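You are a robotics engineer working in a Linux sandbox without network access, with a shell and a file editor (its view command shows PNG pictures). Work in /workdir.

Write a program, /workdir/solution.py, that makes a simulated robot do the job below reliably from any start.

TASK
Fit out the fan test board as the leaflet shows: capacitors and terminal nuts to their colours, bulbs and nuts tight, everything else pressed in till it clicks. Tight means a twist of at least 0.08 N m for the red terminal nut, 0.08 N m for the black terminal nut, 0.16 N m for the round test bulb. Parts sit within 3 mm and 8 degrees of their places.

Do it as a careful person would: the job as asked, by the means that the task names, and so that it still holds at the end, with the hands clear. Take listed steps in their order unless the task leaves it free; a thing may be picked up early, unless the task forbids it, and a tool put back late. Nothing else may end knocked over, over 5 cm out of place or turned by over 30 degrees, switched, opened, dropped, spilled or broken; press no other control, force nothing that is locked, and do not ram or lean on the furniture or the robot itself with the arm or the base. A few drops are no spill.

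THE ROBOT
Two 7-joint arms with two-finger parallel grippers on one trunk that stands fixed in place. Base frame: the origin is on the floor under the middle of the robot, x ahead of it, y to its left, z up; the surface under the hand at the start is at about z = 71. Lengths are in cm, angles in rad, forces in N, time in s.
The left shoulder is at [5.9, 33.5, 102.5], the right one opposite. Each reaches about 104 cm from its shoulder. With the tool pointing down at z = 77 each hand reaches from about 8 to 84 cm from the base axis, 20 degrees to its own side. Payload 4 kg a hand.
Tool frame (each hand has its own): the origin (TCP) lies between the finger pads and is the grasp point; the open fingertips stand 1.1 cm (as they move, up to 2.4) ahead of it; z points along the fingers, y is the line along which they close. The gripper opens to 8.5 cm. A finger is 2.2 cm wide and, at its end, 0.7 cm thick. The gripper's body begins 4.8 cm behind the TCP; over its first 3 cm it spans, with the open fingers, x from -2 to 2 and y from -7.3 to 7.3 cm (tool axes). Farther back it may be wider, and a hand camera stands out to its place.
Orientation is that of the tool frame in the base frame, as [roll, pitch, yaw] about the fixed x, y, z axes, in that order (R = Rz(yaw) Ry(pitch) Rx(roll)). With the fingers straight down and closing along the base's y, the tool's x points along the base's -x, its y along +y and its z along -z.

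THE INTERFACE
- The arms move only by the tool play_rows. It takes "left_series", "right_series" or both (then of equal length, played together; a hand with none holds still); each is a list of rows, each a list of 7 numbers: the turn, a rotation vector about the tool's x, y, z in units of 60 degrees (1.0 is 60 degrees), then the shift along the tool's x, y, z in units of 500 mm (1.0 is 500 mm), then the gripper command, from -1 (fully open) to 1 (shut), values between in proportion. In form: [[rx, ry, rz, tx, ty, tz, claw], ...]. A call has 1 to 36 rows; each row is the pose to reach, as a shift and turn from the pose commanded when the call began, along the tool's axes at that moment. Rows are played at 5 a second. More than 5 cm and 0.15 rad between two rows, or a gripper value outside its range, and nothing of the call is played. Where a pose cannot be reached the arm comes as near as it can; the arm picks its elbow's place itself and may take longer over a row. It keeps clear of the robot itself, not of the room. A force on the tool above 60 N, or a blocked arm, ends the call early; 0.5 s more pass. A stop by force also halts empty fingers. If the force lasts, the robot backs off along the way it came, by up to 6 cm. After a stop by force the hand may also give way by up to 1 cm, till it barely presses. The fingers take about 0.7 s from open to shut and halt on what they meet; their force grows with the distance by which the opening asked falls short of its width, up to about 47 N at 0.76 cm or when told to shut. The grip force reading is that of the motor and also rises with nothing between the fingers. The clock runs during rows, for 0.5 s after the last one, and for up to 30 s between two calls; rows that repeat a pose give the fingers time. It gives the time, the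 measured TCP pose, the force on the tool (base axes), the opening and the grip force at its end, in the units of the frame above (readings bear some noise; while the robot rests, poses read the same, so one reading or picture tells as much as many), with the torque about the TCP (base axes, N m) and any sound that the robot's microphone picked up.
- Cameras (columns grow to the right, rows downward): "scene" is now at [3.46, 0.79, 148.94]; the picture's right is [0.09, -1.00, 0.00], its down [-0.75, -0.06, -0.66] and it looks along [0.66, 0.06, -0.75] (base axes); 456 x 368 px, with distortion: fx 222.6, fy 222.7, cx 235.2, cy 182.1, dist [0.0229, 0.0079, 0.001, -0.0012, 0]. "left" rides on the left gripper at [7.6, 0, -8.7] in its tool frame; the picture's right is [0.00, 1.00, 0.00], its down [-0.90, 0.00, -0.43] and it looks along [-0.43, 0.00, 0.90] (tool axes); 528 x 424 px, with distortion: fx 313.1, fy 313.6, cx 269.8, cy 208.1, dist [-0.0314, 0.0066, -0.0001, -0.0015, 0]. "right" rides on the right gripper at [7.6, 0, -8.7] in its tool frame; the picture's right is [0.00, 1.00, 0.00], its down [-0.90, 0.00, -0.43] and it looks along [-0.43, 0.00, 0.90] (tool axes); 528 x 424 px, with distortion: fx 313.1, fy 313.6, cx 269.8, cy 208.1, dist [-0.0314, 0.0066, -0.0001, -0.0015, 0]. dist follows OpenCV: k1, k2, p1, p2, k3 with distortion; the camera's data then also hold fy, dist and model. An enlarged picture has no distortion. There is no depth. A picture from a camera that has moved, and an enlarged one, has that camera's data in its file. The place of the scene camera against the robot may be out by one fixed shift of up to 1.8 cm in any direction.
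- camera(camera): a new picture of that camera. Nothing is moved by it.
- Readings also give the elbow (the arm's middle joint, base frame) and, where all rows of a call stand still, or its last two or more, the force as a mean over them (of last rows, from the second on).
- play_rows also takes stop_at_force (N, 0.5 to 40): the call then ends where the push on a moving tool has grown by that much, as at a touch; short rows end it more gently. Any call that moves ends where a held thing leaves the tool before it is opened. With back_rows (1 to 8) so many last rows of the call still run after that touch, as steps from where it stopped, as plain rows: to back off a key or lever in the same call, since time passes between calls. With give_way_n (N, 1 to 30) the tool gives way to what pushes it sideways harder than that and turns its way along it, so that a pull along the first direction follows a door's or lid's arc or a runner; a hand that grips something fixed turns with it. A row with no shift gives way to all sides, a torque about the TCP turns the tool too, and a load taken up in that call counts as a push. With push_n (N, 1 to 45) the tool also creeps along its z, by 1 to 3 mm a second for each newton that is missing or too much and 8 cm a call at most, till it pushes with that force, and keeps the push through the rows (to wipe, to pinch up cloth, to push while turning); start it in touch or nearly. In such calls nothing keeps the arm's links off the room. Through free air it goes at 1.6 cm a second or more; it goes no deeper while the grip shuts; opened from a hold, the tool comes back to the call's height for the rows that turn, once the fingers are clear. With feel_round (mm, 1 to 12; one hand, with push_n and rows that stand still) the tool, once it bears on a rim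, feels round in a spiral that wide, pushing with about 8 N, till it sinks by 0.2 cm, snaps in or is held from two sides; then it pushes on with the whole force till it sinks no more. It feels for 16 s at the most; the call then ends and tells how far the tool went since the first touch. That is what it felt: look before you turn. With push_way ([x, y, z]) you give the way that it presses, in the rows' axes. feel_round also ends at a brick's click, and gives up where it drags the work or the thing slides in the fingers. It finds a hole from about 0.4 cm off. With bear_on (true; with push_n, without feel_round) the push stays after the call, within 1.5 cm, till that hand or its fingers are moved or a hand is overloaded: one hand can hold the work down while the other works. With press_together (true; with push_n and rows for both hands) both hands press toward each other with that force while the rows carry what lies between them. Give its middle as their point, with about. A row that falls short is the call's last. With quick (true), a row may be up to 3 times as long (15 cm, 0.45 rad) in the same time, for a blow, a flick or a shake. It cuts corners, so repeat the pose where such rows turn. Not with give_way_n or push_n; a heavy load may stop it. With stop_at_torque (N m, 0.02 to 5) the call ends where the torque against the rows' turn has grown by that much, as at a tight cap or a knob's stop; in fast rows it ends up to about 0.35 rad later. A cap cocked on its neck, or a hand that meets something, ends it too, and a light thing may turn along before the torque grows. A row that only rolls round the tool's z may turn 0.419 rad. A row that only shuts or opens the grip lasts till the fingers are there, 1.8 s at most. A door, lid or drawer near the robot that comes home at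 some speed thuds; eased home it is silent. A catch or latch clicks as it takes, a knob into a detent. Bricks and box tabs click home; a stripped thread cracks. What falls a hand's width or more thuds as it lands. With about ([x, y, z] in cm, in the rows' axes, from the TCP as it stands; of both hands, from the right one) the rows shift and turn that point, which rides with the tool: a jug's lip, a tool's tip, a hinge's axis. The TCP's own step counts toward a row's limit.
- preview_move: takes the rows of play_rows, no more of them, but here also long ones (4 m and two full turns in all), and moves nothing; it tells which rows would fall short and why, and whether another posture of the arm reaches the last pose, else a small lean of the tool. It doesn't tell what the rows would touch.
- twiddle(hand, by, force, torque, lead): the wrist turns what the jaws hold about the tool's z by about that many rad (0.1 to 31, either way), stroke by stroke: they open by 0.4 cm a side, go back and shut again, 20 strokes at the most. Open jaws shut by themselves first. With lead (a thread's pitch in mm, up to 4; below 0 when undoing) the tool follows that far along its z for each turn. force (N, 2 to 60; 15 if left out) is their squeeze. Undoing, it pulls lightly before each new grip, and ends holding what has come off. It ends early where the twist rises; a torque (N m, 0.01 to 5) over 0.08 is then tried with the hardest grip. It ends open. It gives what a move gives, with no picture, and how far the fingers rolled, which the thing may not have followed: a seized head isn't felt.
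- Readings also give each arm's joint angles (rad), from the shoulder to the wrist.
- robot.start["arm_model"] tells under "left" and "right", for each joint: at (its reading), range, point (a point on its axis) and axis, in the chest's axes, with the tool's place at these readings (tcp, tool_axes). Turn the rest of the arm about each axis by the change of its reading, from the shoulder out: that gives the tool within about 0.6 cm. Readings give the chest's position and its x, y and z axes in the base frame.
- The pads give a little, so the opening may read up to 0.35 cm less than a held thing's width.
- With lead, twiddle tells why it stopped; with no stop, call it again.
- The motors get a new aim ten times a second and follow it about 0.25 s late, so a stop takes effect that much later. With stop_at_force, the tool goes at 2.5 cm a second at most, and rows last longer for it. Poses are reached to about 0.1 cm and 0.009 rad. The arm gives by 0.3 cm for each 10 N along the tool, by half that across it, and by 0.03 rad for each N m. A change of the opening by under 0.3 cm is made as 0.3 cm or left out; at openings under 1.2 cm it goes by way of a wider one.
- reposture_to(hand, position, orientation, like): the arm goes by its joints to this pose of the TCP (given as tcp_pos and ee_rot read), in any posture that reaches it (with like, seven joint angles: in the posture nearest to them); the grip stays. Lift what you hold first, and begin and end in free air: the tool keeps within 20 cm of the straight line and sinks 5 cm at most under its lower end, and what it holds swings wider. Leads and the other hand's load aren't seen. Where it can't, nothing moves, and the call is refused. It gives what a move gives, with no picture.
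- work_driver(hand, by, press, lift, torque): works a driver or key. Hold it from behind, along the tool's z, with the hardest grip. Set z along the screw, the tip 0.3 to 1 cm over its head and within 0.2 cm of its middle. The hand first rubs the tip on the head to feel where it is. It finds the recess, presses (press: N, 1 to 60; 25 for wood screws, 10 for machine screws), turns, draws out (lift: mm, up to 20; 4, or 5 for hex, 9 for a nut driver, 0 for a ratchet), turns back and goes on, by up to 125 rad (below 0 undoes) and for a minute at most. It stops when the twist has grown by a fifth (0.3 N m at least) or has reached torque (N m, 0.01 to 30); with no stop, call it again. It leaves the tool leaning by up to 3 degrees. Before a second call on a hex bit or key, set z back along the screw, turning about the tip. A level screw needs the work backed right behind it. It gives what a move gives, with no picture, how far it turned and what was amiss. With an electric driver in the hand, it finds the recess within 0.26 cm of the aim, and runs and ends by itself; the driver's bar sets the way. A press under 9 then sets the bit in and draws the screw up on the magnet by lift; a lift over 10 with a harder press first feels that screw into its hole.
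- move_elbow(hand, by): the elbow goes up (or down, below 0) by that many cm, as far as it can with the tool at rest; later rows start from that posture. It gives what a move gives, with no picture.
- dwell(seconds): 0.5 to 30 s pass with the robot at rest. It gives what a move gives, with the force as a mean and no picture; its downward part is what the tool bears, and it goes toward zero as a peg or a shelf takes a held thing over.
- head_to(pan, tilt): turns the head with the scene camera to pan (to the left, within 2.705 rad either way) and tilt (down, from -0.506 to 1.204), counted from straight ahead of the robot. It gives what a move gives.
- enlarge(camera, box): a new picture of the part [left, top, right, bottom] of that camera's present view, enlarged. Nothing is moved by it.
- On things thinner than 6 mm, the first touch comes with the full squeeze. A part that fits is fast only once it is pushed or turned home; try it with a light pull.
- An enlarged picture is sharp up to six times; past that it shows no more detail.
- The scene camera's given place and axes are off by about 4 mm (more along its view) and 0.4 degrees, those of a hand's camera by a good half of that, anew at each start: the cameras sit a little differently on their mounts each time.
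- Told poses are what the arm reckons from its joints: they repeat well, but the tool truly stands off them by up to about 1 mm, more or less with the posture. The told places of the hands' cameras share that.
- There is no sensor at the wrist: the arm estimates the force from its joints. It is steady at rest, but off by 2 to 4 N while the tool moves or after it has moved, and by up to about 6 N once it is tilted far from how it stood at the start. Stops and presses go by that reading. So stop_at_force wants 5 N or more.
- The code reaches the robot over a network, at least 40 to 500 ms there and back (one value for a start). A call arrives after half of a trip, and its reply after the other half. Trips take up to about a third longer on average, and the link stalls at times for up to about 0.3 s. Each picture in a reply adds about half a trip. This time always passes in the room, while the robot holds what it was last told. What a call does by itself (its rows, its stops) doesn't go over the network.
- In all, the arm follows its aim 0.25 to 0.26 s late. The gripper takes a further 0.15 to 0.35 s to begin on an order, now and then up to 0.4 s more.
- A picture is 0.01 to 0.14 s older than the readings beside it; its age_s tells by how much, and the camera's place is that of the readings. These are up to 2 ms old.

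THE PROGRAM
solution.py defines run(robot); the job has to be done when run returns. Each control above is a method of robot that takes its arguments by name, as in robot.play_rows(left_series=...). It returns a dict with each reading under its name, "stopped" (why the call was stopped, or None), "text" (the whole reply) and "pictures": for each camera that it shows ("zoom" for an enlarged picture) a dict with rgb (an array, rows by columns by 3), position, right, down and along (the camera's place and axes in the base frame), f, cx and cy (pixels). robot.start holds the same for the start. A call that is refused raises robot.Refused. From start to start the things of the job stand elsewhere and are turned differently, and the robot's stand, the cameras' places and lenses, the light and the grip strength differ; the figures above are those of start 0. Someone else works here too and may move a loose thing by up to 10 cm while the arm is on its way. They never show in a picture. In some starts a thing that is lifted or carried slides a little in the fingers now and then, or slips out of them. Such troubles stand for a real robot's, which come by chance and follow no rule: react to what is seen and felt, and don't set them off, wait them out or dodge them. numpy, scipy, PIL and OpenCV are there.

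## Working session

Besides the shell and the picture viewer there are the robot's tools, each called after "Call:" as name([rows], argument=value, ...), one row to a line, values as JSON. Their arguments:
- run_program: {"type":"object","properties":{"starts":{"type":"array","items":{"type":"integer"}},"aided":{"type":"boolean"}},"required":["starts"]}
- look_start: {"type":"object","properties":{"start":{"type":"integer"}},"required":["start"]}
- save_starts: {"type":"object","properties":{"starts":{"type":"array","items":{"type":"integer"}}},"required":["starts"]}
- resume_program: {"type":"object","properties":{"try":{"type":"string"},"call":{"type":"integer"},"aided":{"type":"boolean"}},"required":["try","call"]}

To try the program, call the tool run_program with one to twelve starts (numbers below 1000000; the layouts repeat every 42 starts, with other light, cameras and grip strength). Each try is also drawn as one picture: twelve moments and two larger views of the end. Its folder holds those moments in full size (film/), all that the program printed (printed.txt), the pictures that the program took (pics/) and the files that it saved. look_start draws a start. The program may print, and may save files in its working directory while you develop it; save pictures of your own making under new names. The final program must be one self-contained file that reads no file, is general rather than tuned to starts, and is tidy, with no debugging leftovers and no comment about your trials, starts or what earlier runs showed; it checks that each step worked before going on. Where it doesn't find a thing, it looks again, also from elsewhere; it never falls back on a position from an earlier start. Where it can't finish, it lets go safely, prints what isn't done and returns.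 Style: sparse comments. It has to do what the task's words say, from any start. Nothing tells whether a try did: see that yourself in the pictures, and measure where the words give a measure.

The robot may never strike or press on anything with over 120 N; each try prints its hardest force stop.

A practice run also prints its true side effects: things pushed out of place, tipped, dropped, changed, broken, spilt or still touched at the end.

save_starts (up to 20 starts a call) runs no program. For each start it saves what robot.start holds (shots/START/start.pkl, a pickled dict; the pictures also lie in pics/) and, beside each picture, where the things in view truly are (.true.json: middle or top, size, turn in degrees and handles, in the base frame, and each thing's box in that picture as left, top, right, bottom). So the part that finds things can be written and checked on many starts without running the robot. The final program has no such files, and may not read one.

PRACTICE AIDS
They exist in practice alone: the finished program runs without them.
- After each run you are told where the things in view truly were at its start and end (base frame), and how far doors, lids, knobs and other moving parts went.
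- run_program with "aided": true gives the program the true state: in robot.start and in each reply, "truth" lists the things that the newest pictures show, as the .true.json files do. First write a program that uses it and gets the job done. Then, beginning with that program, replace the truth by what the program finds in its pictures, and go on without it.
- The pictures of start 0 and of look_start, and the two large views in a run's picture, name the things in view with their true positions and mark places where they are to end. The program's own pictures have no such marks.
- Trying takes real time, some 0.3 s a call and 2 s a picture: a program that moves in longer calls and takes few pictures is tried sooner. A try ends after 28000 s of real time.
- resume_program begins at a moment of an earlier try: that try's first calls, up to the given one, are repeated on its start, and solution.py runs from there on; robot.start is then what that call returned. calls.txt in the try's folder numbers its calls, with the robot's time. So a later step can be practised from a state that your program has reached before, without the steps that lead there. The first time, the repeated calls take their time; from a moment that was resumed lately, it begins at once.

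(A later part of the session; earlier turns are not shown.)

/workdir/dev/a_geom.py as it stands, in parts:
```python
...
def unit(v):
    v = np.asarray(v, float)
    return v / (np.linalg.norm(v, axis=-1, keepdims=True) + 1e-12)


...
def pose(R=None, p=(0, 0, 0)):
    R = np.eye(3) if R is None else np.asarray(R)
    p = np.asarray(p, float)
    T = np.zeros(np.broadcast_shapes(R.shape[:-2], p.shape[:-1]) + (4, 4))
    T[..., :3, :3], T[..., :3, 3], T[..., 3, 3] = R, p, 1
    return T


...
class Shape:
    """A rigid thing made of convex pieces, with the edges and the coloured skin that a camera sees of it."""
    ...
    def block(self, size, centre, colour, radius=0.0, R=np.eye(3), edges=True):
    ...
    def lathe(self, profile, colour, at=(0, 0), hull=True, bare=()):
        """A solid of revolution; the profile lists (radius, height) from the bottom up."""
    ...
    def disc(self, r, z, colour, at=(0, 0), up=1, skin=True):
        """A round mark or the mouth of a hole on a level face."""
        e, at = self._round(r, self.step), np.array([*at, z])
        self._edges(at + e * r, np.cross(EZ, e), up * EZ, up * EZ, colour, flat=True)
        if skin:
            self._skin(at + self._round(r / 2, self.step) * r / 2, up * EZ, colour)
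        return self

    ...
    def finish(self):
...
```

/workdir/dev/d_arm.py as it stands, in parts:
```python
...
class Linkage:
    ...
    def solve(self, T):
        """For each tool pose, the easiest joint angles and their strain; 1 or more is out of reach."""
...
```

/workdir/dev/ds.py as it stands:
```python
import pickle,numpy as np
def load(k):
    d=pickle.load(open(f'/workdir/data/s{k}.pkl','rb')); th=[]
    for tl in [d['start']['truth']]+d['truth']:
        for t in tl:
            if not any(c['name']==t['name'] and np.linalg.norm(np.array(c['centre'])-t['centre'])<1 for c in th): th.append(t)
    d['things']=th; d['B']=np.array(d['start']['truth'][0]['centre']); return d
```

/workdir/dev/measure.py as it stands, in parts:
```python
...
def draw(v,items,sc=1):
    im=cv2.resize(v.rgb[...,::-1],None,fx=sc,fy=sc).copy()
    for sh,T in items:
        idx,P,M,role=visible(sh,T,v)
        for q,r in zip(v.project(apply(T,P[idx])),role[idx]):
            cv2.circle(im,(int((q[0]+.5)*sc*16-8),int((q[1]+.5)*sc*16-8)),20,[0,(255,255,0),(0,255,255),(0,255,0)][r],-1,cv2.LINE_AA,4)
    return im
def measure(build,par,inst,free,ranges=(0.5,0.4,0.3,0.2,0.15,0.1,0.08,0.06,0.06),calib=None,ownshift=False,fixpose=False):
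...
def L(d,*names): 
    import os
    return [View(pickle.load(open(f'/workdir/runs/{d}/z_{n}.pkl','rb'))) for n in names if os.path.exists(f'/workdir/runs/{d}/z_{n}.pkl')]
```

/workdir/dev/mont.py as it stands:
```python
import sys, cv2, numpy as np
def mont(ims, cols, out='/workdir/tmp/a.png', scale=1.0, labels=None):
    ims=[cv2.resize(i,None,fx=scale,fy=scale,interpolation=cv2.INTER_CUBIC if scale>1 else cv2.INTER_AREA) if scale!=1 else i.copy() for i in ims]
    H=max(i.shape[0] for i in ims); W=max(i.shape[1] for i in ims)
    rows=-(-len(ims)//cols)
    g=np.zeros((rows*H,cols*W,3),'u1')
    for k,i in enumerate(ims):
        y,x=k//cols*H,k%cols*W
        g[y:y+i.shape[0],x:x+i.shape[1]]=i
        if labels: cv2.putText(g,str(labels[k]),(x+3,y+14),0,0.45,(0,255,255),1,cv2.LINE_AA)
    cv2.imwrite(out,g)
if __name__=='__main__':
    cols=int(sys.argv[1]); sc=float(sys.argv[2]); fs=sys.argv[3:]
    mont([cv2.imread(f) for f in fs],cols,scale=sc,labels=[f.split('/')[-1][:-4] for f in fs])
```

```bash
cd /workdir; cat dev/measure.py; cat tmp/mb.py; cat tmp/mp.py; cat tmp/hand.py
```

```text
import sys,pickle; sys.path.insert(0,'/workdir/dev')
from a_geom import *
from mont import mont
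class View:
    def __init__(s,p):
        s.rgb=p['rgb']; s.R=np.stack([p['right'],p['down'],p['along']],1); s.R=Rotation.from_matrix(s.R).as_matrix(); s.p=np.array(p['position'],float)
        s.f,s.cx,s.cy=p['f'],p['cx'],p['cy']
        if 'dist' in p: s.rgb=cv2.undistort(s.rgb,np.array([[s.f,0,s.cx],[0,p['fy'],s.cy],[0,0,1]]),np.array(p['dist']),None,np.array([[s.f,0,s.cx],[0,s.f,s.cy],[0,0,1]]))
        s.img=cv2.GaussianBlur(np.log(s.rgb.astype('f4')+25),(0,0),0.7)
        s.R0,s.p0=s.R,s.p
    def project(s,P):
        c=(P-s.p)@s.R; return np.stack([c[...,0]/c[...,2]*s.f+s.cx, c[...,1]/c[...,2]*s.f+s.cy],-1).astype('f4')
    def sample(s,P):
        uv=s.project(P); return cv2.remap(s.img,uv,None,cv2.INTER_LINEAR,borderMode=cv2.BORDER_REPLICATE), ((uv>2)&(uv<np.array(s.rgb.shape[1::-1])-3)).all(-1)
def search(v,X,M,rng):
    px=np.linalg.norm(X-v.p,axis=1).mean()/v.f
    n=int(max(4,min(20,rng/px))); step=max(px,rng/n); ss=np.arange(-n-1,n+2)*step
    tang=unit(np.cross(M,X-v.p))
    prof=0
    for k in (-2,0,2):
        a,ok=v.sample(X[:,None]+M[:,None]*ss[:,None]+tang[:,None]*k*px); prof=prof+a/3
    g=np.linalg.norm(prof[:,2:]-prof[:,:-2],axis=-1); s=ss[1:-1]
    peak=(g[:,1:-1]>=g[:,2:])&(g[:,1:-1]>g[:,:-2])
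    sc=peak*np.sqrt(g[:,1:-1])*np.exp(-0.5*(s[1:-1]/(rng*0.6))**2)
    k=sc.argmax(1)+1; i=np.arange(len(k))
    a,b,c=g[i,k-1],g[i,k],g[i,k+1]
    off=s[k]+step*0.5*(a-c)/np.minimum(a-2*b+c,-1e-6)
    w=ok.all(1)*(sc.max(1)>0)*np.clip((b-0.04)/0.15,0,1)
    return np.where(w>0,off,0),w
def visible(sh,T,v):
    eye=apply(inv(T),v.p); P,M,role,_=sh.contour(eye)
    idx=np.nonzero(role)[0]
    idx=idx[~sh.hides(P[idx]+M[idx]*0.04*(role[idx]==3)[:,None]+unit(eye-P[idx])*0.15,eye)]
    return idx,P,M,role
def draw(v,items,sc=1):
    im=cv2.resize(v.rgb[...,::-1],None,fx=sc,fy=sc).copy()
    for sh,T in items:
        idx,P,M,role=visible(sh,T,v)
        for q,r in zip(v.project(apply(T,P[idx])),role[idx]):
            cv2.circle(im,(int((q[0]+.5)*sc*16-8),int((q[1]+.5)*sc*16-8)),20,[0,(255,255,0),(0,255,255),(0,255,0)][r],-1,cv2.LINE_AA,4)
    return im
def measure(build,par,inst,free,ranges=(0.5,0.4,0.3,0.2,0.15,0.1,0.08,0.06,0.06),calib=None,ownshift=False,fixpose=False):
    "inst: list of [T, views]"
    par=dict(par)
    for it,rng in enumerate(ranges):
        sh=build(**par); fr=free if it>=2 else []
        alts=[build(**{**par,k:par[k]+1e-4}) for k in fr]
        nv=sum(len(vs) for _,vs in inst)
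        N=6*len(inst)+len(fr)+6+2*nv; rows=[];rhs=[];ws=[]; kv=0
        for j,(T,vs) in enumerate(inst):
            for v in vs:
                kv+=1
                idx,P,M,role=visible(sh,T,v); X=apply(T,P[idx]); Mw=M[idx]@T[:3,:3].T
                off,w=search(v,X,Mw,rng); w=w*np.where(role[idx]==1,0.2,1)
                J=np.zeros((len(idx),N)); J[:,6*j:6*j+3]=Mw; J[:,6*j+3:6*j+6]=np.cross(X-T[:3,3],Mw)
                eye=apply(inv(T),v.p)
                for k,a in enumerate(alts):
                    P2=a.contour(eye)[0]
                    if len(P2)==len(P): J[:,6*len(inst)+k]=np.clip(((P2-P)[idx]*M[idx]).sum(1)/1e-4,-20,20)
                o=6*len(inst)+len(fr)
                if calib is not None: J[:,o:o+3]=-Mw@v.R; J[:,o+3:o+6]=-np.cross(X-v.p,Mw)@v.R
                if ownshift: J[:,o+4+2*kv:o+6+2*kv]=-Mw@v.R[:,:2]
                rows.append(J);rhs.append(off);ws.append(w)
        J=np.vstack(rows);r=np.concatenate(rhs);w0=np.concatenate(ws); d=np.zeros(N)
        reg=np.full(N,0.05); reg[N-2*nv:]=1.0
        if fixpose: reg[:6*len(inst)]=1e6
        for _ in range(5):
            e=r-J@d; w=w0/(1+(e/(rng*0.25))**2)**2
            d=np.linalg.solve(J.T@(J*w[:,None])+np.diag(reg),J.T@(w*r))
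        kv=0
        for j,I in enumerate(inst):
            I[0]=pose(turn(d[6*j+3:6*j+6])@I[0][:3,:3],I[0][:3,3]+d[6*j:6*j+3])
            for v in I[1]:
                kv+=1
                if calib is not None: v.p=v.p+v.R@d[o:o+3]; v.R=v.R@turn(d[o+3:o+6])
                if ownshift: v.p=v.p+v.R[:,:2]@d[o+4+2*kv:o+6+2*kv]
        if calib is not None: calib+=d[o:o+6]
        for k,n in enumerate(fr): par[n]+=d[6*len(inst)+k]
    print('rms',np.sqrt((w*e*e).sum()/w.sum()).round(4),'n',int(w.sum()),{k:round(float(x),3) for k,x in par.items()})
    for T,_ in inst: print('   ',T[:3,3].round(2),Rotation.from_matrix(T[:3,:3]).as_euler('xyz',degrees=True).round(1))
    return par
def L(d,*names): 
    import os
    return [View(pickle.load(open(f'/workdir/runs/{d}/z_{n}.pkl','rb'))) for n in names if os.path.exists(f'/workdir/runs/{d}/z_{n}.pkl')]
import sys; sys.path.insert(0,'/workdir/dev')
from measure import *
def board(y0,pitch,sl,sw,rl,rw,ry,ly,lr,lr2,row,fy,fp,fl,fw,fh,fs,fsl,fsw,kp,kr,kr2,tr,th,sr,sh,cr,ci,ch,by1,by2,br,bh,bi,fr,flh,row2):
    s=Shape(0.25)
    s.block((22,32,1.5),(0,0,-0.75),'plate',edges=False)
    s.window((22,32),np.zeros(3),'plate',0.6)
    for k in range(4):
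        y=y0-k*pitch
        s.window((sl,sw),np.array([0,y,0]),'any')
        s.lathe([(cr,0),(cr,ch)],'white',(row,y)); s.disc(ci,ch,'any',(row,y))
        if k<2:
            for x in (-row2-kp,-row2+kp): s.disc(kr,0.01,'any',(x,y)); s.disc(kr2,0.01,'any',(x,y))
        else:
            s.lathe([(tr,0),(tr,th)],'red',(-row2,y)); s.lathe([(sr,th),(sr,sh-0.06),(sr-0.06,sh)],'brass',(-row2,y))
    s.window((rl,rw),np.array([0,ry,0]),'any')
    s.disc(lr,0.01,'any',(0,ly)); s.disc(lr2,0.01,'any',(0,ly))
    for k in range(3):
        y=fy+k*fp
        s.block((fl,fw,fh),(-row2,y,fh/2),'white',edges=False); s.window((fl,fw),np.array([-row2,y,fh]),'white',0.4)
        for x in (-row2-fs,-row2+fs): s.window((fsl,fsw),np.array([x,y,fh]),'any')
    for y in (by1,by2):
        s.lathe([(fr,0),(fr,flh)],'white',(row,y)); s.lathe([(br,flh),(br,bh)],'white',(row,y)); s.disc(bi,bh,'any',(row,y))
    return s.finish()
par=dict(y0=-0.4,pitch=4.3,sl=4.02,sw=2.22,rl=4.02,rw=4.42,ry=11.2,ly=5.0,lr=0.55,lr2=0.85,row=7.2,row2=7.2,fy=4.7,fp=4.2,fl=5.2,fw=2.5,fh=1.2,fs=1.4,fsl=0.9,fsw=0.2,kp=0.95,kr=0.22,kr2=0.42,tr=1.1,th=0.3,sr=0.3,sh=1.5,cr=1.5,ci=1.25,ch=1.5,by1=5.4,by2=12.3,br=1.9,bh=3.0,bi=1.4,fr=2.7,flh=0.5)
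vs=L('006_start0',*[f'B{k}_{i}{j}' for k in range(4) for i in range(2) for j in range(3)])
inst=[[shift(60.5,-1,75.5),vs]]
cal=np.zeros(6)
par=measure(board,par,inst,list(par),ranges=(0.5,0.4,0.4,0.3,0.25,0.2,0.15,0.1,0.08,0.06,0.06),calib=cal); print(cal.round(4))
par=measure(board,par,inst,list(par),ranges=(0.08,0.06,0.06,0.06,0.05),ownshift=True)
for v in vs: print((v.R0.T@(v.p-v.p0)).round(2), end=' ')
sh=board(**par)
mont([draw(v,[(sh,inst[0][0])]) for v in [vs[i] for i in (6,7,8,9,10,11,15,16,17)]],3)
import sys; sys.path.insert(0,'/workdir/dev')
from measure import *
d='005_start0'
def V(n,ks=(0,1,2)):
    vs=L(d,*[f'{n}_{k}' for k in ks])
    return vs
def calR(vs):
    for v in vs: v.p=v.p+v.R@np.array([-0.0183,0.0013,-0.0697]); v.R=v.R@turn([0.0005,0.0028,0.0004])
    return vs
E=lambda *a: Rotation.from_euler('xyz',a,degrees=True).as_matrix()
def at(sh,R,c): return pose(R,np.array(c)-R@sh.middle)
ims=[]
def go(build,par,specs,free=None):
    sh=build(**par); inst=[]
    for Rs,c,vs in specs:
        best=None
        for R in Rs:
            T=at(sh,R,c); I=[[T,vs]]
            import io,contextlib
            with contextlib.redirect_stdout(io.StringIO()): measure(build,par,I,[],ranges=(0.6,0.5,0.4,0.3,0.2,0.15))
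            T=I[0][0]; s=0;n=0
            for v in vs:
                idx,P,M,role=visible(sh,T,v); off,w=search(v,apply(T,P[idx]),M[idx]@T[:3,:3].T,0.15); s+=(w*np.exp(-(off/0.06)**2)).sum(); n+=len(w)
            if best is None or s/n>best[0]: best=(s/n,T)
        inst.append([best[1],vs])
    par=measure(build,par,inst,free or list(par),ranges=(0.3,0.3,0.25,0.2,0.15,0.12,0.1,0.08,0.06,0.06,0.05),ownshift=True)
    sh=build(**par)
    for T,vs in inst: ims.extend(draw(v,[(sh,T)]) for v in vs)
def lying(step=30,rolls=(90,)): return [E(r,0,y) for y in range(0,360,step) for r in rolls]
def rocker(l,w,h,rad,tl,tw,tz,ta,tx):
    s=Shape(0.15).block((l,w,h),(0,0,h/2),'white',rad)
    for k in (-1,1): s.block((tl,tw,0.6),(k*tx,0,tz),'white',0.0,turn([0,-k*ta,0]))
    return s.finish()
which=sys.argv[1]
if which=='r':
    go(rocker,dict(l=4,w=2.2,h=2.6,rad=0.06,tl=1.6,tw=1.6,tz=2.65,ta=0.16,tx=0.75),[([E(0,0,0)],[56.3,-28.5,73.35],calR(V('rockB'))),([E(90,0,11),E(90,0,191)],[57,-20.6,72.9],calR(V('rockA',(1,2))))])
    def reg(l,w,h,rad,sr,sh,c): return Shape(0.15).block((l,w,h),(0,0,h/2),'cream',rad).lathe([(sr,h),(sr,sh-c),(sr-c,sh)],'steel').finish()
    go(reg,dict(l=4,w=4.4,h=2.6,rad=0.06,sr=0.3,sh=3.8,c=0.07),[([E(0,0,60)],[50.1,-25.9,73.7],calR(V('reg')))])
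    def knob(r0,r1,h1,r2,h,rd): return Shape(0.15).lathe([(r0,0),(r1,h1),(r2,h)],'black').disc(rd,h,'steel').finish()
    go(knob,dict(r0=1.3,r1=1.2,h1=1.6,r2=1.0,h=1.8,rd=0.75),[([E(-26,0,y) for y in (-20,0,20)],[43.8,-17.9,72.3],calR(V('knob')))])
    def lens(sr,sh,c,r,h1,r2,h2,r3,h): return Shape(0.12).lathe([(sr-c,0),(sr,c),(sr,sh)],'black').lathe([(r,sh),(r,h1),(r2,h2),(r3,h)],'red').finish()
    go(lens,dict(sr=0.55,sh=1.0,c=0.1,r=0.85,h1=2.1,r2=0.6,h2=2.45,r3=0.1,h=2.6),[(lying(),[42,-38.1,72.65],calR(V('lens')))],['sr','sh','c','r','h1','r2','h'])
    def cap(r,h,c,rd): return Shape(0.15).lathe([(r,0),(r,h-c),(r-c,h)],'yellow').disc(rd,h,'black').finish()
    go(cap,dict(r=1.2,h=4.6,c=0.12,rd=0.95),[(lying(20,(77,)),[69.2,-23.1,72.6],calR(V('capY',(1,2))))])
else:
    def fuse(l,w,h,rad,hl,hw,hh,hr,bx,bl,bw):
        s=Shape(0.12).block((l,w,h),(0,0,h/2),'white',rad).block((hl,hw,hh-h+0.6),(0,0,(hh+h-0.6)/2),'white',hr)
        for k in (-1,1): s.block((bw,0.12,bl+0.2),(k*bx,0,0.1-bl/2),'brass')
        return s.finish()

    def tri(vs,uvs):
        A=0;b=0
        for v,uv in zip(vs,uvs):
            d=unit(v.R@[(uv[0]/0.62-v.cx)/v.f,(uv[1]/0.62-v.cy)/v.f,1]); M=np.eye(3)-np.outer(d,d); A=A+M; b=b+M@v.p
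        p=np.linalg.solve(A,b); print('tri',p.round(2)); return p
    def link(l,w,h,rad,px,pr,pl):
        s=Shape(0.12).block((l,w,h),(0,0,h/2),'black',rad)
        for k in (-1,1): s.lathe([(pr*0.4,-pl),(pr,-pl+0.2),(pr,0.1)],'brass',(k*px,0))
        return s.finish()
    vb=V('linkB',(0,1)); c=tri(vb,[(448-327,388-264),(778-654,385-264)])
    go(link,dict(l=3.2,w=1.4,h=2.2,rad=0.25,px=0.95,pr=0.2,pl=1.3),[([E(90,0,63),E(90,0,243)],[49.9,38.7,72.5],V('linkA',(0,1))),(lying(10),c,vb)])
    def nut(r,h,ri): return Shape(0.12).lathe([(r,0),(r,h)],'red').disc(ri,h,'any').finish()
    a=V('nutR',(0,1)); b=V('nutK',(0,1))
    go(nut,dict(r=1.1,h=1.4,ri=0.35),[([E(0,0,0)],tri(a,[(1107-981,397-264),(1437-1308,425-264)])-[0,0,0.7],a),([E(0,0,0)],tri(b,[(116,680-528),(449-327,699-528)])-[0,0,0.7],b)])
    def bulb(R,zc,rb,hb,rn,zn,r0,z0,r1):
        return Shape(0.15).lathe([(r0,0),(rb,z0),(rb,hb)],'steel').lathe([(r1,hb),(rn,zn)],'white').ball(R,zc,'white').finish()
    a=V('bulb',(0,1)); c=tri(a,[(779-654,642-528),(1104-981,643-528)]); e=tri(a,[(858-654,762-528),(1175-981,715-528)])
    z=unit(c-e); print(np.linalg.norm(c-e))
    go(bulb,dict(R=2.25,zc=5.6,rb=1.3,hb=2.3,rn=1.65,zn=4.0,r0=0.6,z0=0.5,r1=1.3),[([swing(EZ,z)],c-z*1.65,a),([E(0,0,0)],[62.6,33.9,75.8],V('bulbB',(1,0)))])
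mont(ims,4,scale=0.75)
import sys; sys.path.insert(0,'/workdir/dev')
from measure import *
def tip(w): return 1.08+0.95*(np.sqrt(5.715**2-(w/2-0.49)**2)-4.30)
def bar(a,b,wx,t):
    a,b=np.array([0,*a]),np.array([0,*b]); 
    return (wx,t,np.linalg.norm(b-a)+t*0.6),(a+b)/2,frame(b-a,np.cross(b-a,EX))
def boxes(w):
    h,t=w/2,tip(w); out=[]; I=np.eye(3)
    ang=(8.5-w)/8.5*0.8-0.12
    for s in(-1,1):
        out.append(((2.2,0.75,3.75),(0,s*(h+0.375),t-1.875),I))
        out.append(((1.5,0.7,2.6),(0,s*(h+1.05),t-3.0),I))
        out.append(bar((s*(h+0.9),t-4.2),(s*(h+2.57),t-5.1),2.7,1.5))
        out.append(bar((s*(h+0.8),t-4.5),(s*1.32,-7.76),3.9,1.2))
        k=(s*(3.06+3.17*np.cos(ang)),-8.36+3.17*np.sin(ang))
        out.append(bar((s*(h+2.57),t-5.1),k,2.7,1.4))
        out.append(bar(k,(s*3.06,-8.36),2.0,1.4))
    out.append(((4.0,7.5,4),(0,0,-8.6),I))
    out.append(((7.6,7.6,5),(0,0,-11.4),I))
    out.append(((8.6,8.6,16),(0,0,-22),I))
    out.append(((2.6,2.6,2.6),(8.2,0,-9.9),turn([0,-0.445,0])))
    out.append(((4.6,1.2,1.0),(5.4,0,-11.6),turn([0,-0.5,0])))
    out.append(((4.4,9.2,2.6),(6,0,-15.4),I))
    out.append(((2.2,3.6,3.8),(-4.9,0,-10),I))
    return out
CAM=pose(np.array([[0,1,0],[-0.9026,0,-0.4304],[-0.4304,0,0.9026]]).T,[7.6,0,-8.7])
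ims=[]
for w,n in((8.5,'8.5'),(4,'4'),(0,'0')):
    F,G,S=L('006_start0','F'+n,'G'+n,'S'+n)
    T=pose(F.R,F.p)@inv(CAM)
    for v,crop,sc in((G,(140,150,330,380),2.6),(S,(100,80,340,310),2.6),(F,(0,200,300,424),2.2)):
        im=(255*(v.rgb[crop[1]:crop[3],crop[0]:crop[2],::-1]/255.)**0.5).astype('u1'); im=cv2.resize(im,None,fx=sc,fy=sc,interpolation=cv2.INTER_CUBIC)
        for size,c,R in boxes(w)[:(12 if v is F else 99)]:
            C=np.array(list(itertools.product((-1,1),repeat=3)))*size/2@R.T+c
            uv=(v.project(apply(T,C))-crop[:2]+.5)*sc-.5
            if np.abs(uv).max()<5000: cv2.polylines(im,[cv2.convexHull(uv.astype('i4'))],True,(0,255,0),1)
        ims.append(im)
mont(ims,3,scale=0.85)
```

```bash
cd /workdir; python3 -c "
import sys; sys.path.insert(0,'dev')
from ds import load
d=load(0)
for t in d['things']: print(t)
print(d['start'].keys())
p=d['views'][0]['pics']
for q in p: print({k:(v if k!='rgb' else v.shape) for k,v in q.items()})
print({k:(v if k!='rgb' else v.shape) for k,v in d['scene'].items()})
"; ls runs/005_start0 runs/005_start0/pics | head -80
```

```text
{'name': 'fan test board', 'centre': [60.5, -1.0, 74.7], 'size': [32.0, 22.0, 7.5], 'yaw': -90.0, 'tilt': 0, 'foot_top_z': [71.0, 78.5]}
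{'name': 'white rocker module', 'centre': [56.9, -20.5, 72.9], 'size': [2.2, 4.0, 3.1], 'yaw': 101.0, 'tilt': 90, 'foot_top_z': [71.8, 74.0]}
{'name': 'white rocker module', 'centre': [56.2, -28.4, 73.3], 'size': [2.2, 4.0, 3.1], 'yaw': -90.0, 'tilt': 0, 'foot_top_z': [71.8, 74.9]}
{'name': 'white rocker module', 'centre': [54.4, -33.0, 72.9], 'size': [2.2, 4.0, 3.1], 'yaw': 37.0, 'tilt': 90, 'foot_top_z': [71.8, 74.0]}
{'name': 'white rocker module', 'centre': [69.1, -45.0, 72.6], 'size': [2.2, 4.0, 3.1], 'yaw': -49.0, 'tilt': 90, 'foot_top_z': [71.0, 74.1]}
{'name': 'cream regulator module', 'centre': [50.0, -25.8, 73.7], 'size': [4.4, 4.0, 3.8], 'yaw': -30.0, 'tilt': 0, 'foot_top_z': [71.8, 75.6]}
{'name': 'black regulator knob', 'centre': [43.7, -17.8, 72.3], 'size': [2.6, 2.6, 1.8], 'yaw': -19.0, 'tilt': 26, 'foot_top_z': [70.8, 73.9]}
{'name': 'red neon lens', 'centre': [41.9, -38.0, 72.6], 'size': [1.7, 1.7, 2.6], 'yaw': -53.0, 'tilt': 90, 'foot_top_z': [71.6, 73.6]}
{'name': 'white test capacitor', 'centre': [76.2, -34.0, 72.2], 'size': [2.4, 2.4, 4.6], 'yaw': -2.0, 'tilt': 90, 'foot_top_z': [70.5, 73.8]}
{'name': 'yellow test capacitor', 'centre': [69.1, -23.0, 72.6], 'size': [2.4, 2.4, 4.6], 'yaw': -26.0, 'tilt': 77, 'foot_top_z': [70.7, 74.6]}
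{'name': 'blue test capacitor', 'centre': [74.8, -25.1, 72.2], 'size': [2.4, 2.4, 4.6], 'yaw': -158.0, 'tilt': 90, 'foot_top_z': [70.5, 73.9]}
{'name': 'green test capacitor', 'centre': [78.7, -32.9, 72.2], 'size': [2.4, 2.4, 4.6], 'yaw': 176.0, 'tilt': 90, 'foot_top_z': [70.9, 73.5]}
{'name': 'porcelain fuse carrier', 'centre': [44.9, 14.5, 72.0], 'size': [2.0, 4.6, 3.5], 'yaw': -101.0, 'tilt': 90, 'foot_top_z': [71.0, 73.0]}
{'name': 'porcelain fuse carrier', 'centre': [54.7, 29.5, 73.7], 'size': [2.0, 4.6, 3.5], 'yaw': -90.0, 'tilt': 0, 'foot_top_z': [72.0, 75.5]}
{'name': 'porcelain fuse carrier', 'centre': [54.7, 21.5, 73.7], 'size': [2.0, 4.6, 3.5], 'yaw': -90.0, 'tilt': 0, 'foot_top_z': [72.0, 75.5]}
{'name': 'black shorting link', 'centre': [49.9, 38.7, 72.5], 'size': [1.4, 3.2, 3.5], 'yaw': 153.0, 'tilt': 90, 'foot_top_z': [71.8, 73.2]}
{'name': 'black shorting link', 'centre': [41.3, 21.7, 72.5], 'size': [1.4, 3.2, 3.5], 'yaw': -173.0, 'tilt': 90, 'foot_top_z': [71.8, 73.2]}
{'name': 'red terminal nut', 'centre': [42.5, 27.5, 72.6], 'size': [2.5, 2.5, 1.6], 'yaw': -123.0, 'tilt': 0, 'foot_top_z': [71.8, 73.4]}
dict_keys(['stopped', 'text', 'time', 'left_tcp_pos', 'left_ee_rot', 'left_contact_force', 'left_moment', 'left_gripper_width', 'left_grasp_force', 'left_joint angles', 'left_elbow', 'right_tcp_pos', 'right_ee_rot', 'right_contact_force', 'right_moment', 'right_gripper_width', 'right_grasp_force', 'right_joint angles', 'right_elbow', 'chest position', 'chest axes', 'head pan, tilt', 'truth', 'pictures', 'arm_model'])
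{'position': array([ 40.52, -31.08, 108.  ]), 'right': array([ 0.9432, -0.1739,  0.2831]), 'down': array([-0.2315, -0.9551,  0.1845]), 'along': array([ 0.2383, -0.2396, -0.9412]), 'f': 313.1, 'cx': 269.8, 'cy': 208.1, 'fy': 313.6, 'dist': array([-0.0314,  0.0066, -0.0001, -0.0015,  0.    ]), 'model': 'radial', 'age_s': 0.048, 'rgb': (424, 528, 3)}
{'position': array([ 40.52, -31.06, 108.  ]), 'right': array([ 0.9435, -0.1726,  0.2829]), 'down': array([-0.2303, -0.9554,  0.1849]), 'along': array([ 0.2384, -0.2396, -0.9411]), 'f': 541.4, 'cx': 480.6, 'cy': 368.8, 'age_s': 0.052, 'rgb': (425, 528, 3)}
{'position': array([ 40.52, -31.05, 108.  ]), 'right': array([ 0.9436, -0.172 ,  0.2829]), 'down': array([-0.2297, -0.9555,  0.1851]), 'along': array([ 0.2385, -0.2397, -0.9411]), 'f': 538.9, 'cx': 61.8, 'cy': 368.7, 'age_s': 0.045, 'rgb': (425, 528, 3)}
{'position': array([  3.45,   0.78, 148.94]), 'right': array([ 0.0864, -0.9963,  0.    ]), 'down': array([-0.7479, -0.0648, -0.6607]), 'along': array([ 0.6582,  0.0571, -0.7507]), 'f': 444.3, 'cx': 208.3, 'cy': 225.0, 'age_s': 0.035, 'rgb': (373, 456, 3)}
runs/005_start0:
calls.txt
film
film.png
pics
printed.txt
solution.py
z_bhold_0.pkl
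z_bhold_1.pkl
z_bhold_2.pkl
z_bulbB_0.pkl
z_bulbB_1.pkl
z_bulbB_2.pkl
z_bulb_0.pkl
z_bulb_1.pkl
z_bulb_2.pkl
z_capB_1.pkl
z_capB_2.pkl
z_capY_0.pkl
z_capY_1.pkl
z_capY_2.pkl
z_fhold_0.pkl
z_fhold_1.pkl
z_fhold_2.pkl
z_fuseA_0.pkl
z_fuseA_1.pkl
z_fuseA_2.pkl
z_fuseB_0.pkl
z_fuseB_1.pkl
z_fuseB_2.pkl
z_khold_0.pkl
z_khold_1.pkl
z_khold_2.pkl
z_knob_0.pkl
z_knob_1.pkl
z_knob_2.pkl
z_left_0.pkl
z_left_1.pkl
z_left_2.pkl
z_lens_0.pkl
z_lens_1.pkl
z_lens_2.pkl
z_lhold_0.pkl
z_lhold_1.pkl
z_lhold_2.pkl
z_linkA_0.pkl
z_linkA_1.pkl
z_linkA_2.pkl
z_linkB_0.pkl
z_linkB_1.pkl
z_linkB_2.pkl
z_nutK_0.pkl
z_nutK_1.pkl
z_nutK_2.pkl
z_nutR_0.pkl
z_nutR_1.pkl
z_nutR_2.pkl
z_reg_0.pkl
z_reg_1.pkl
z_reg_2.pkl
z_right_0.pkl
z_right_1.pkl
z_right_2.pkl
z_rockA_0.pkl
z_rockA_1.pkl
z_rockA_2.pkl
z_rockB_0.pkl
z_rockB_1.pkl
z_rockB_2.pkl
z_rockD_0.pkl
z_rockD_1.pkl
z_rockD_2.pkl

runs/005_start0/pics:
000_left.json
000_left.png
000_right.json
000_right.png
000_scene.json
000_scene.png
```

```bash
cd /workdir; python3 -c "
import sys; sys.path.insert(0,'dev')
from measure import *
vs=L('005_start0',*[f'{n}_{k}' for n in ('lhold','fhold','khold','bhold') for k in range(3)])
mont([v.rgb[...,::-1] for v in vs],3,scale=0.8)
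"
```

```text
(no output)
```

View /workdir/tmp/a.png

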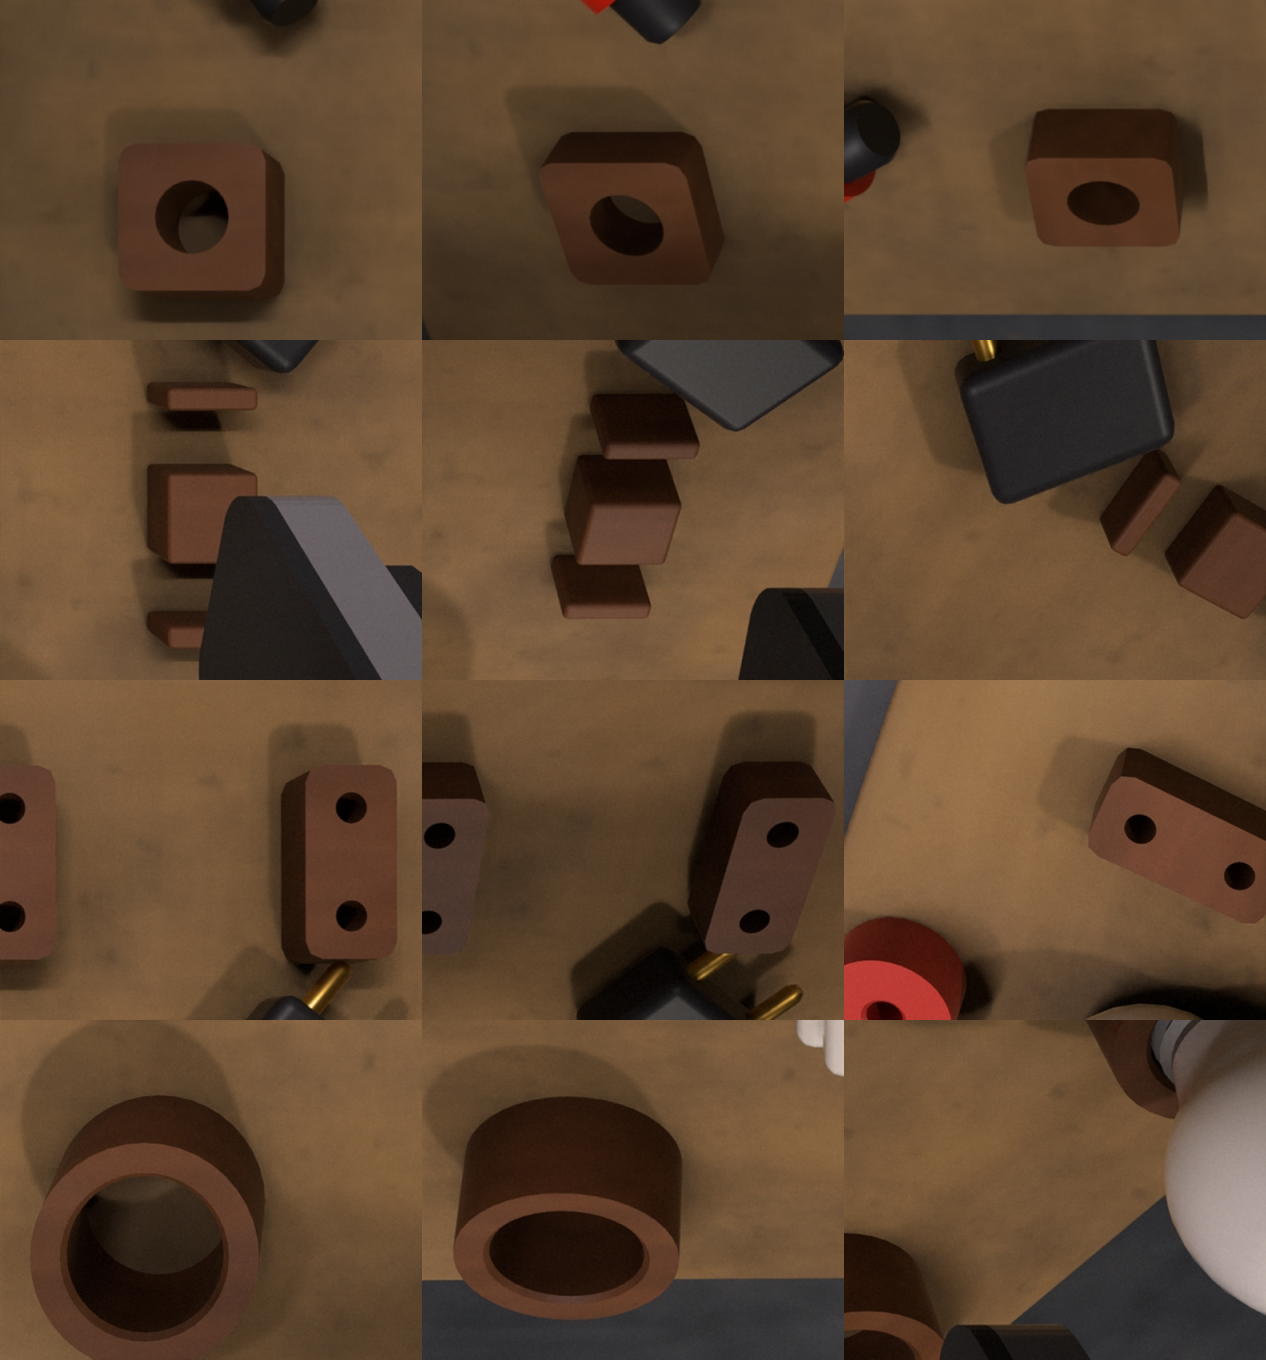

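```bash
cd /workdir; python3 -c "
import sys; sys.path.insert(0,'dev')
from measure import *
from ds import load
d=load(3)
mont([v['pics'][0]['rgb'][...,::-1] for v in d['views'] if v['side']=='right'],3,scale=1,labels=[v['tag'] for v in d['views'] if v['side']=='right'])
mont([v['pics'][0]['rgb'][...,::-1] for v in d['views'] if v['side']=='left']+[d['scene']['rgb'][...,::-1],d['start']['pictures']['scene']['rgb'][...,::-1]],3,scale=1,labels=[v['tag'] for v in d['views'] if v['side']=='left']+['',''],out='tmp/b.png')
"
```

```text
(no output)
```

View /workdir/tmp/a.png

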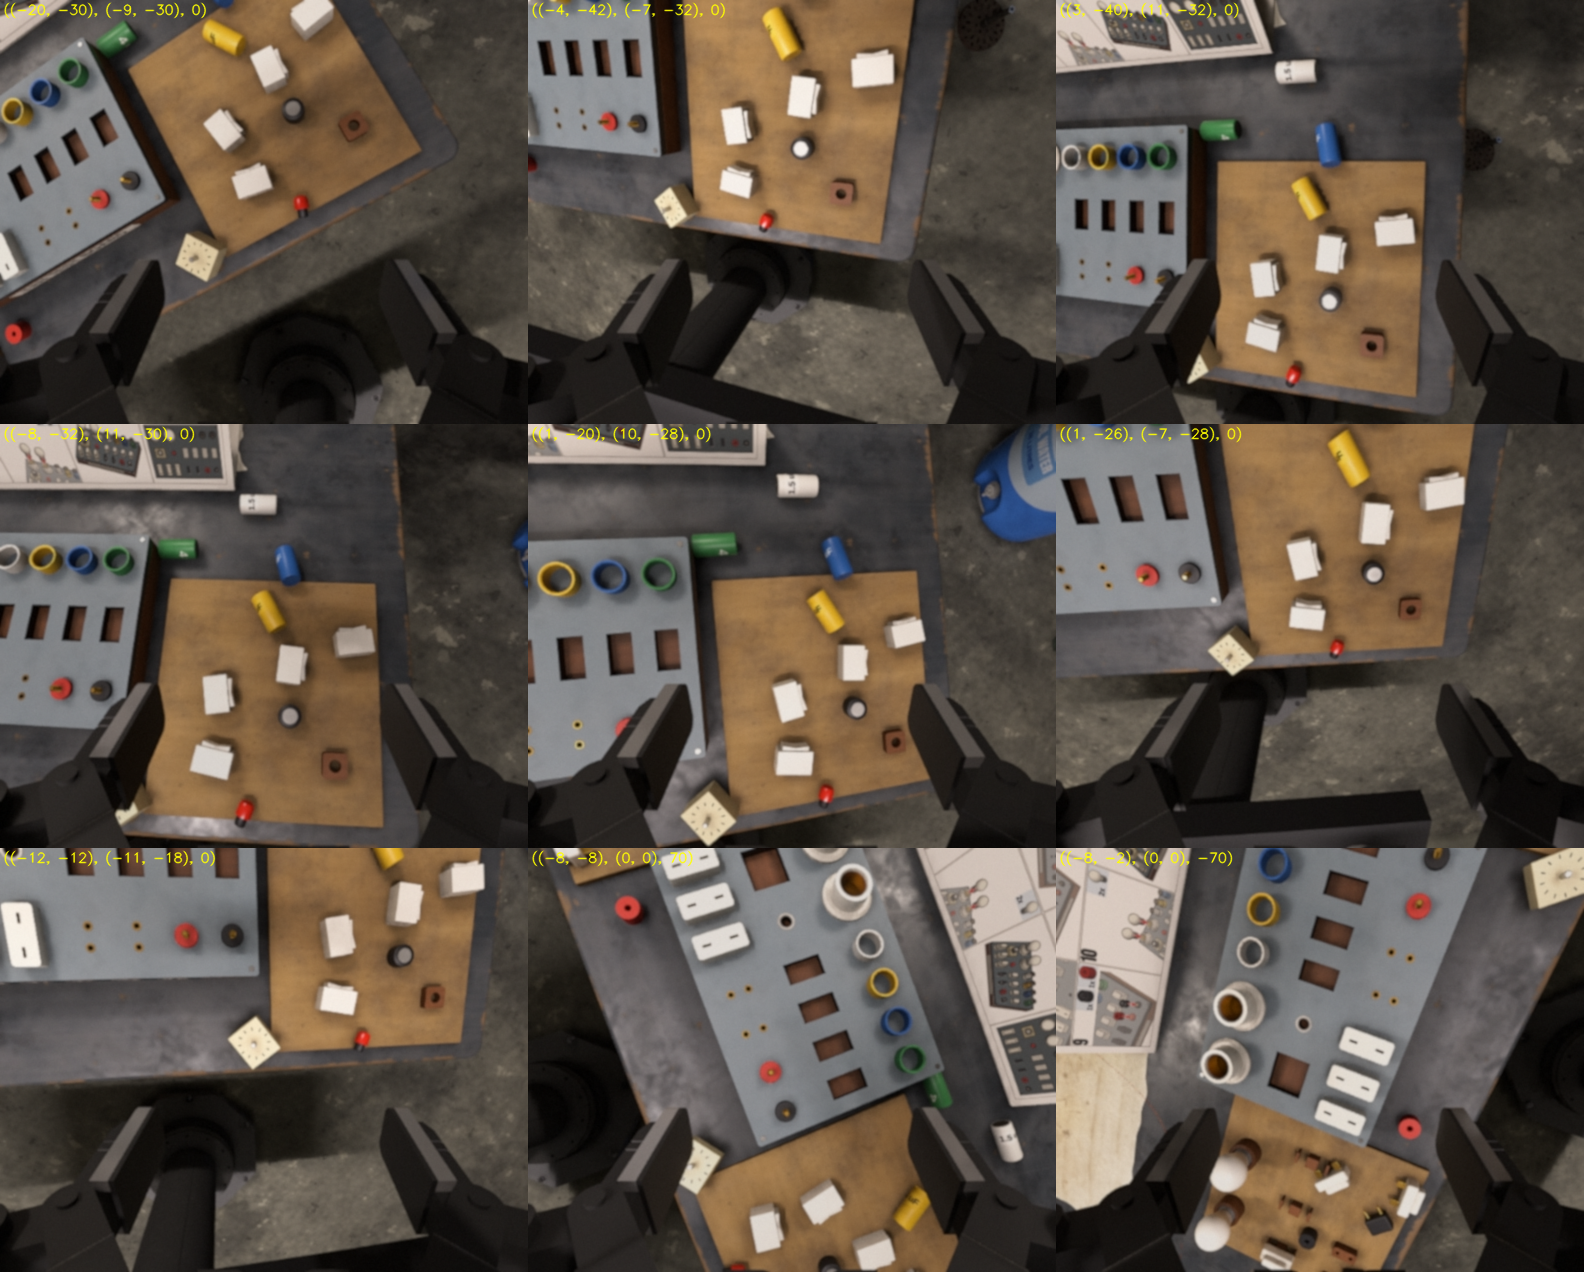

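View /workdir/tmp/b.png

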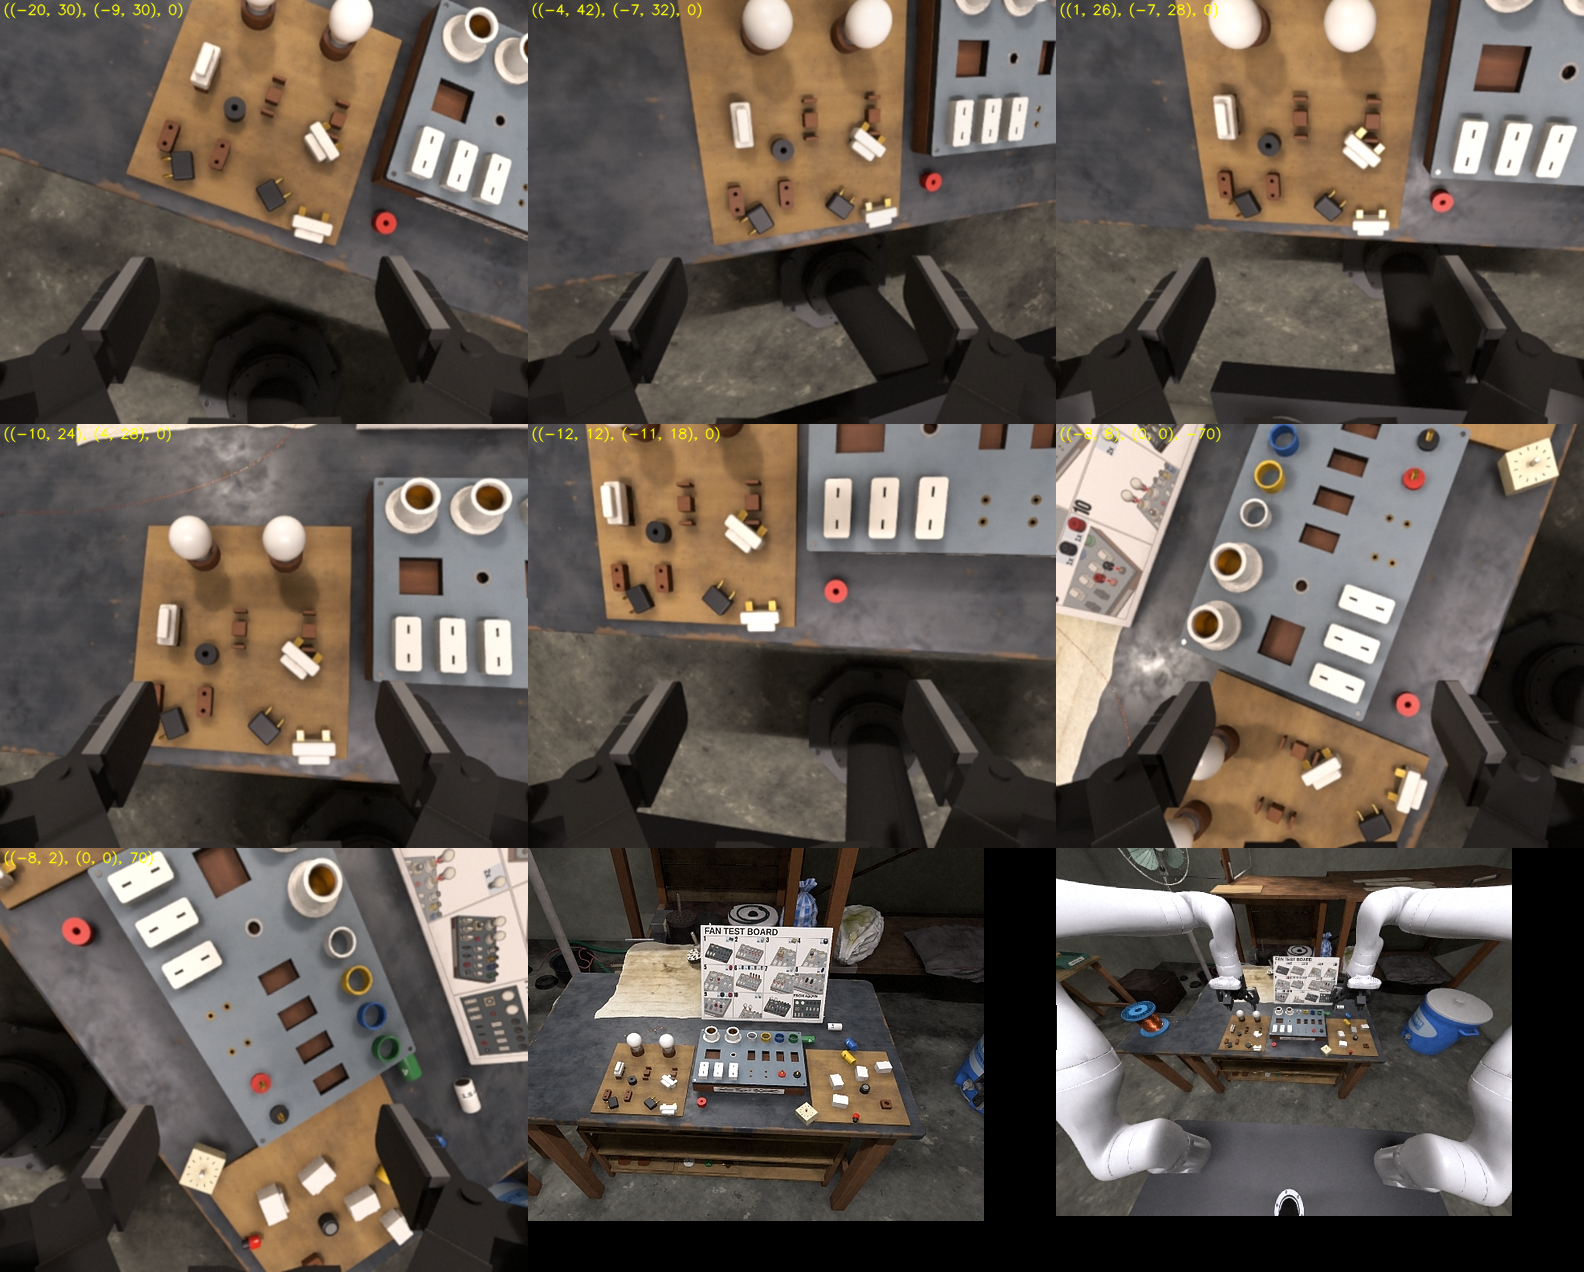

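```bash
cd /workdir; cat > tmp/mh.py <<'E'
import sys; sys.path.insert(0,'/workdir/dev')
from measure import *
from ds import load
d='005_start0'
def V(n,ks=(0,1,2)): return L(d,*[f'{n}_{k}' for k in ks])
def tri(vs,uvs,sc=0.8):
    A=0;b=0
    for v,uv in zip(vs,uvs):
        d=unit(v.R@[(uv[0]/sc-v.cx)/v.f,(uv[1]/sc-v.cy)/v.f,1]); M=np.eye(3)-np.outer(d,d); A=A+M; b=b+M@v.p
    p=np.linalg.solve(A,b); print('tri',p.round(2)); return p
ims=[]
def go(build,par,T,vs):
    inst=[[T,vs]]
    par=measure(build,par,inst,list(par),ranges=(0.4,0.3,0.3,0.25,0.2,0.15,0.12,0.1,0.08,0.06,0.06,0.05),ownshift=True)
    ims.extend(draw(v,[(build(**par),inst[0][0])]) for v in vs)
v=V('lhold'); p=tri(v,[(192,217),(626-422,225),(1103-844,203)])
go(lambda l,w,h,r:Shape(0.15).block((l,w,h),(0,0,-h/2),'brown',0.05).disc(r,0,'any').finish(),dict(l=2.6,w=2.6,h=1.1,r=.65),pose(None,p),v)
v=V('fhold',(0,1)); p=tri(v,[(212,519-340),(623-422,534-340)])
def fh(l,w,h,x,t):
    s=Shape(0.15).block((l,w,h),(0,0,-h/2),'brown',0.08)
    for k in(-1,1): s.block((t,w,h),(k*x,0,-h/2),'brown',0.08)
    return s.finish()
go(fh,dict(l=1.7,w=1.6,h=1.3,x=2.1,t=.4),pose(None,p),v)
v=V('khold'); p=tri(v,[(351,861-680),(769-422,878-680),(1190-844,852-680)])
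go(lambda l,w,h:Shape(0.15).block((l,w,h),(0,0,-h/2),'brown',0.05).disc(.28,0,'any',(.95,0)).disc(.28,0,'any',(-.95,0)).finish(),dict(l=3.4,w=1.6,h=1.4),pose(None,p),v)
v=V('bhold',(0,1)); p=tri(v,[(145,1258-1020),(567-422,1253-1020)])
go(lambda r,h,ri:Shape(0.15).lathe([(r,-h),(r,0)],'brown').disc(ri,0,'any').finish(),dict(r=1.95,h=2,ri=1.45),pose(None,p),v)
mont(ims,5,scale=0.55)
for k in range(20):
    D=load(k)
    print(k,D['B'],[(t['name'][:6],np.round(np.array(t['centre'])-D['B'],1).tolist(),t['size'],t['yaw']) for t in D['things'] if 'board' in t['name'] and 'fan' not in t['name'] or 'leaf' in t['name']])
E
python3 tmp/mh.py
```

```text
tri [ 46.8  -39.1   72.87]
rms 0.0032 n 195 {'l': 2.625, 'w': 2.621, 'h': 1.111, 'r': 0.643}
    [ 46.79 -39.15  72.79] [-0.4 -0.1  0.1]
tri [54.81 37.23 72.92]
rms 0.0035 n 191 {'l': 1.602, 'w': 1.598, 'h': 1.311, 'x': 2.119, 't': 0.392}
    [54.88 37.32 72.83] [-0.2  0.2  0. ]
tri [45.38 36.45 76.93]
rms 0.0045 n 27 {'l': 3.416, 'w': 1.664, 'h': 1.542}
    [45.49 36.48 76.82] [ 9.9  8.1 -3.3]
tri [63.95 24.24 73.5 ]
rms 0.0021 n 297 {'r': 1.969, 'h': 1.976, 'ri': 1.452}
    [63.45 24.31 74.15] [-0.2  0.   0. ]
0 [60.5 -1.  74.7] []
1 [70.5  4.  74.7] []
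2 [55.5  9.  74.7] []
3 [70.5 -1.  74.7] []
4 [70.5 -1.  74.7] []
5 [65.5  9.  74.7] []
6 [65.5 -6.  74.7] []
7 [ 55.5 -11.   74.7] []
8 [55.5 -6.  74.7] []
9 [65.5 -1.  74.7] []
10 [ 70.5 -11.   74.7] []
11 [55.5 -1.  74.7] [('lamp a', [-5.4, 31.4, -2.3], [25.5, 27.0, 2.8], -88.0)]
12 [70.5  9.  74.7] []
13 [70.5 -1.  74.7] []
14 [60.5 -1.  74.7] []
15 [70.5 -6.  74.7] []
16 [65.5 -1.  74.7] []
17 [70.5 -6.  74.7] []
18 [70.5  9.  74.7] []
19 [60.5  4.  74.7] []
```

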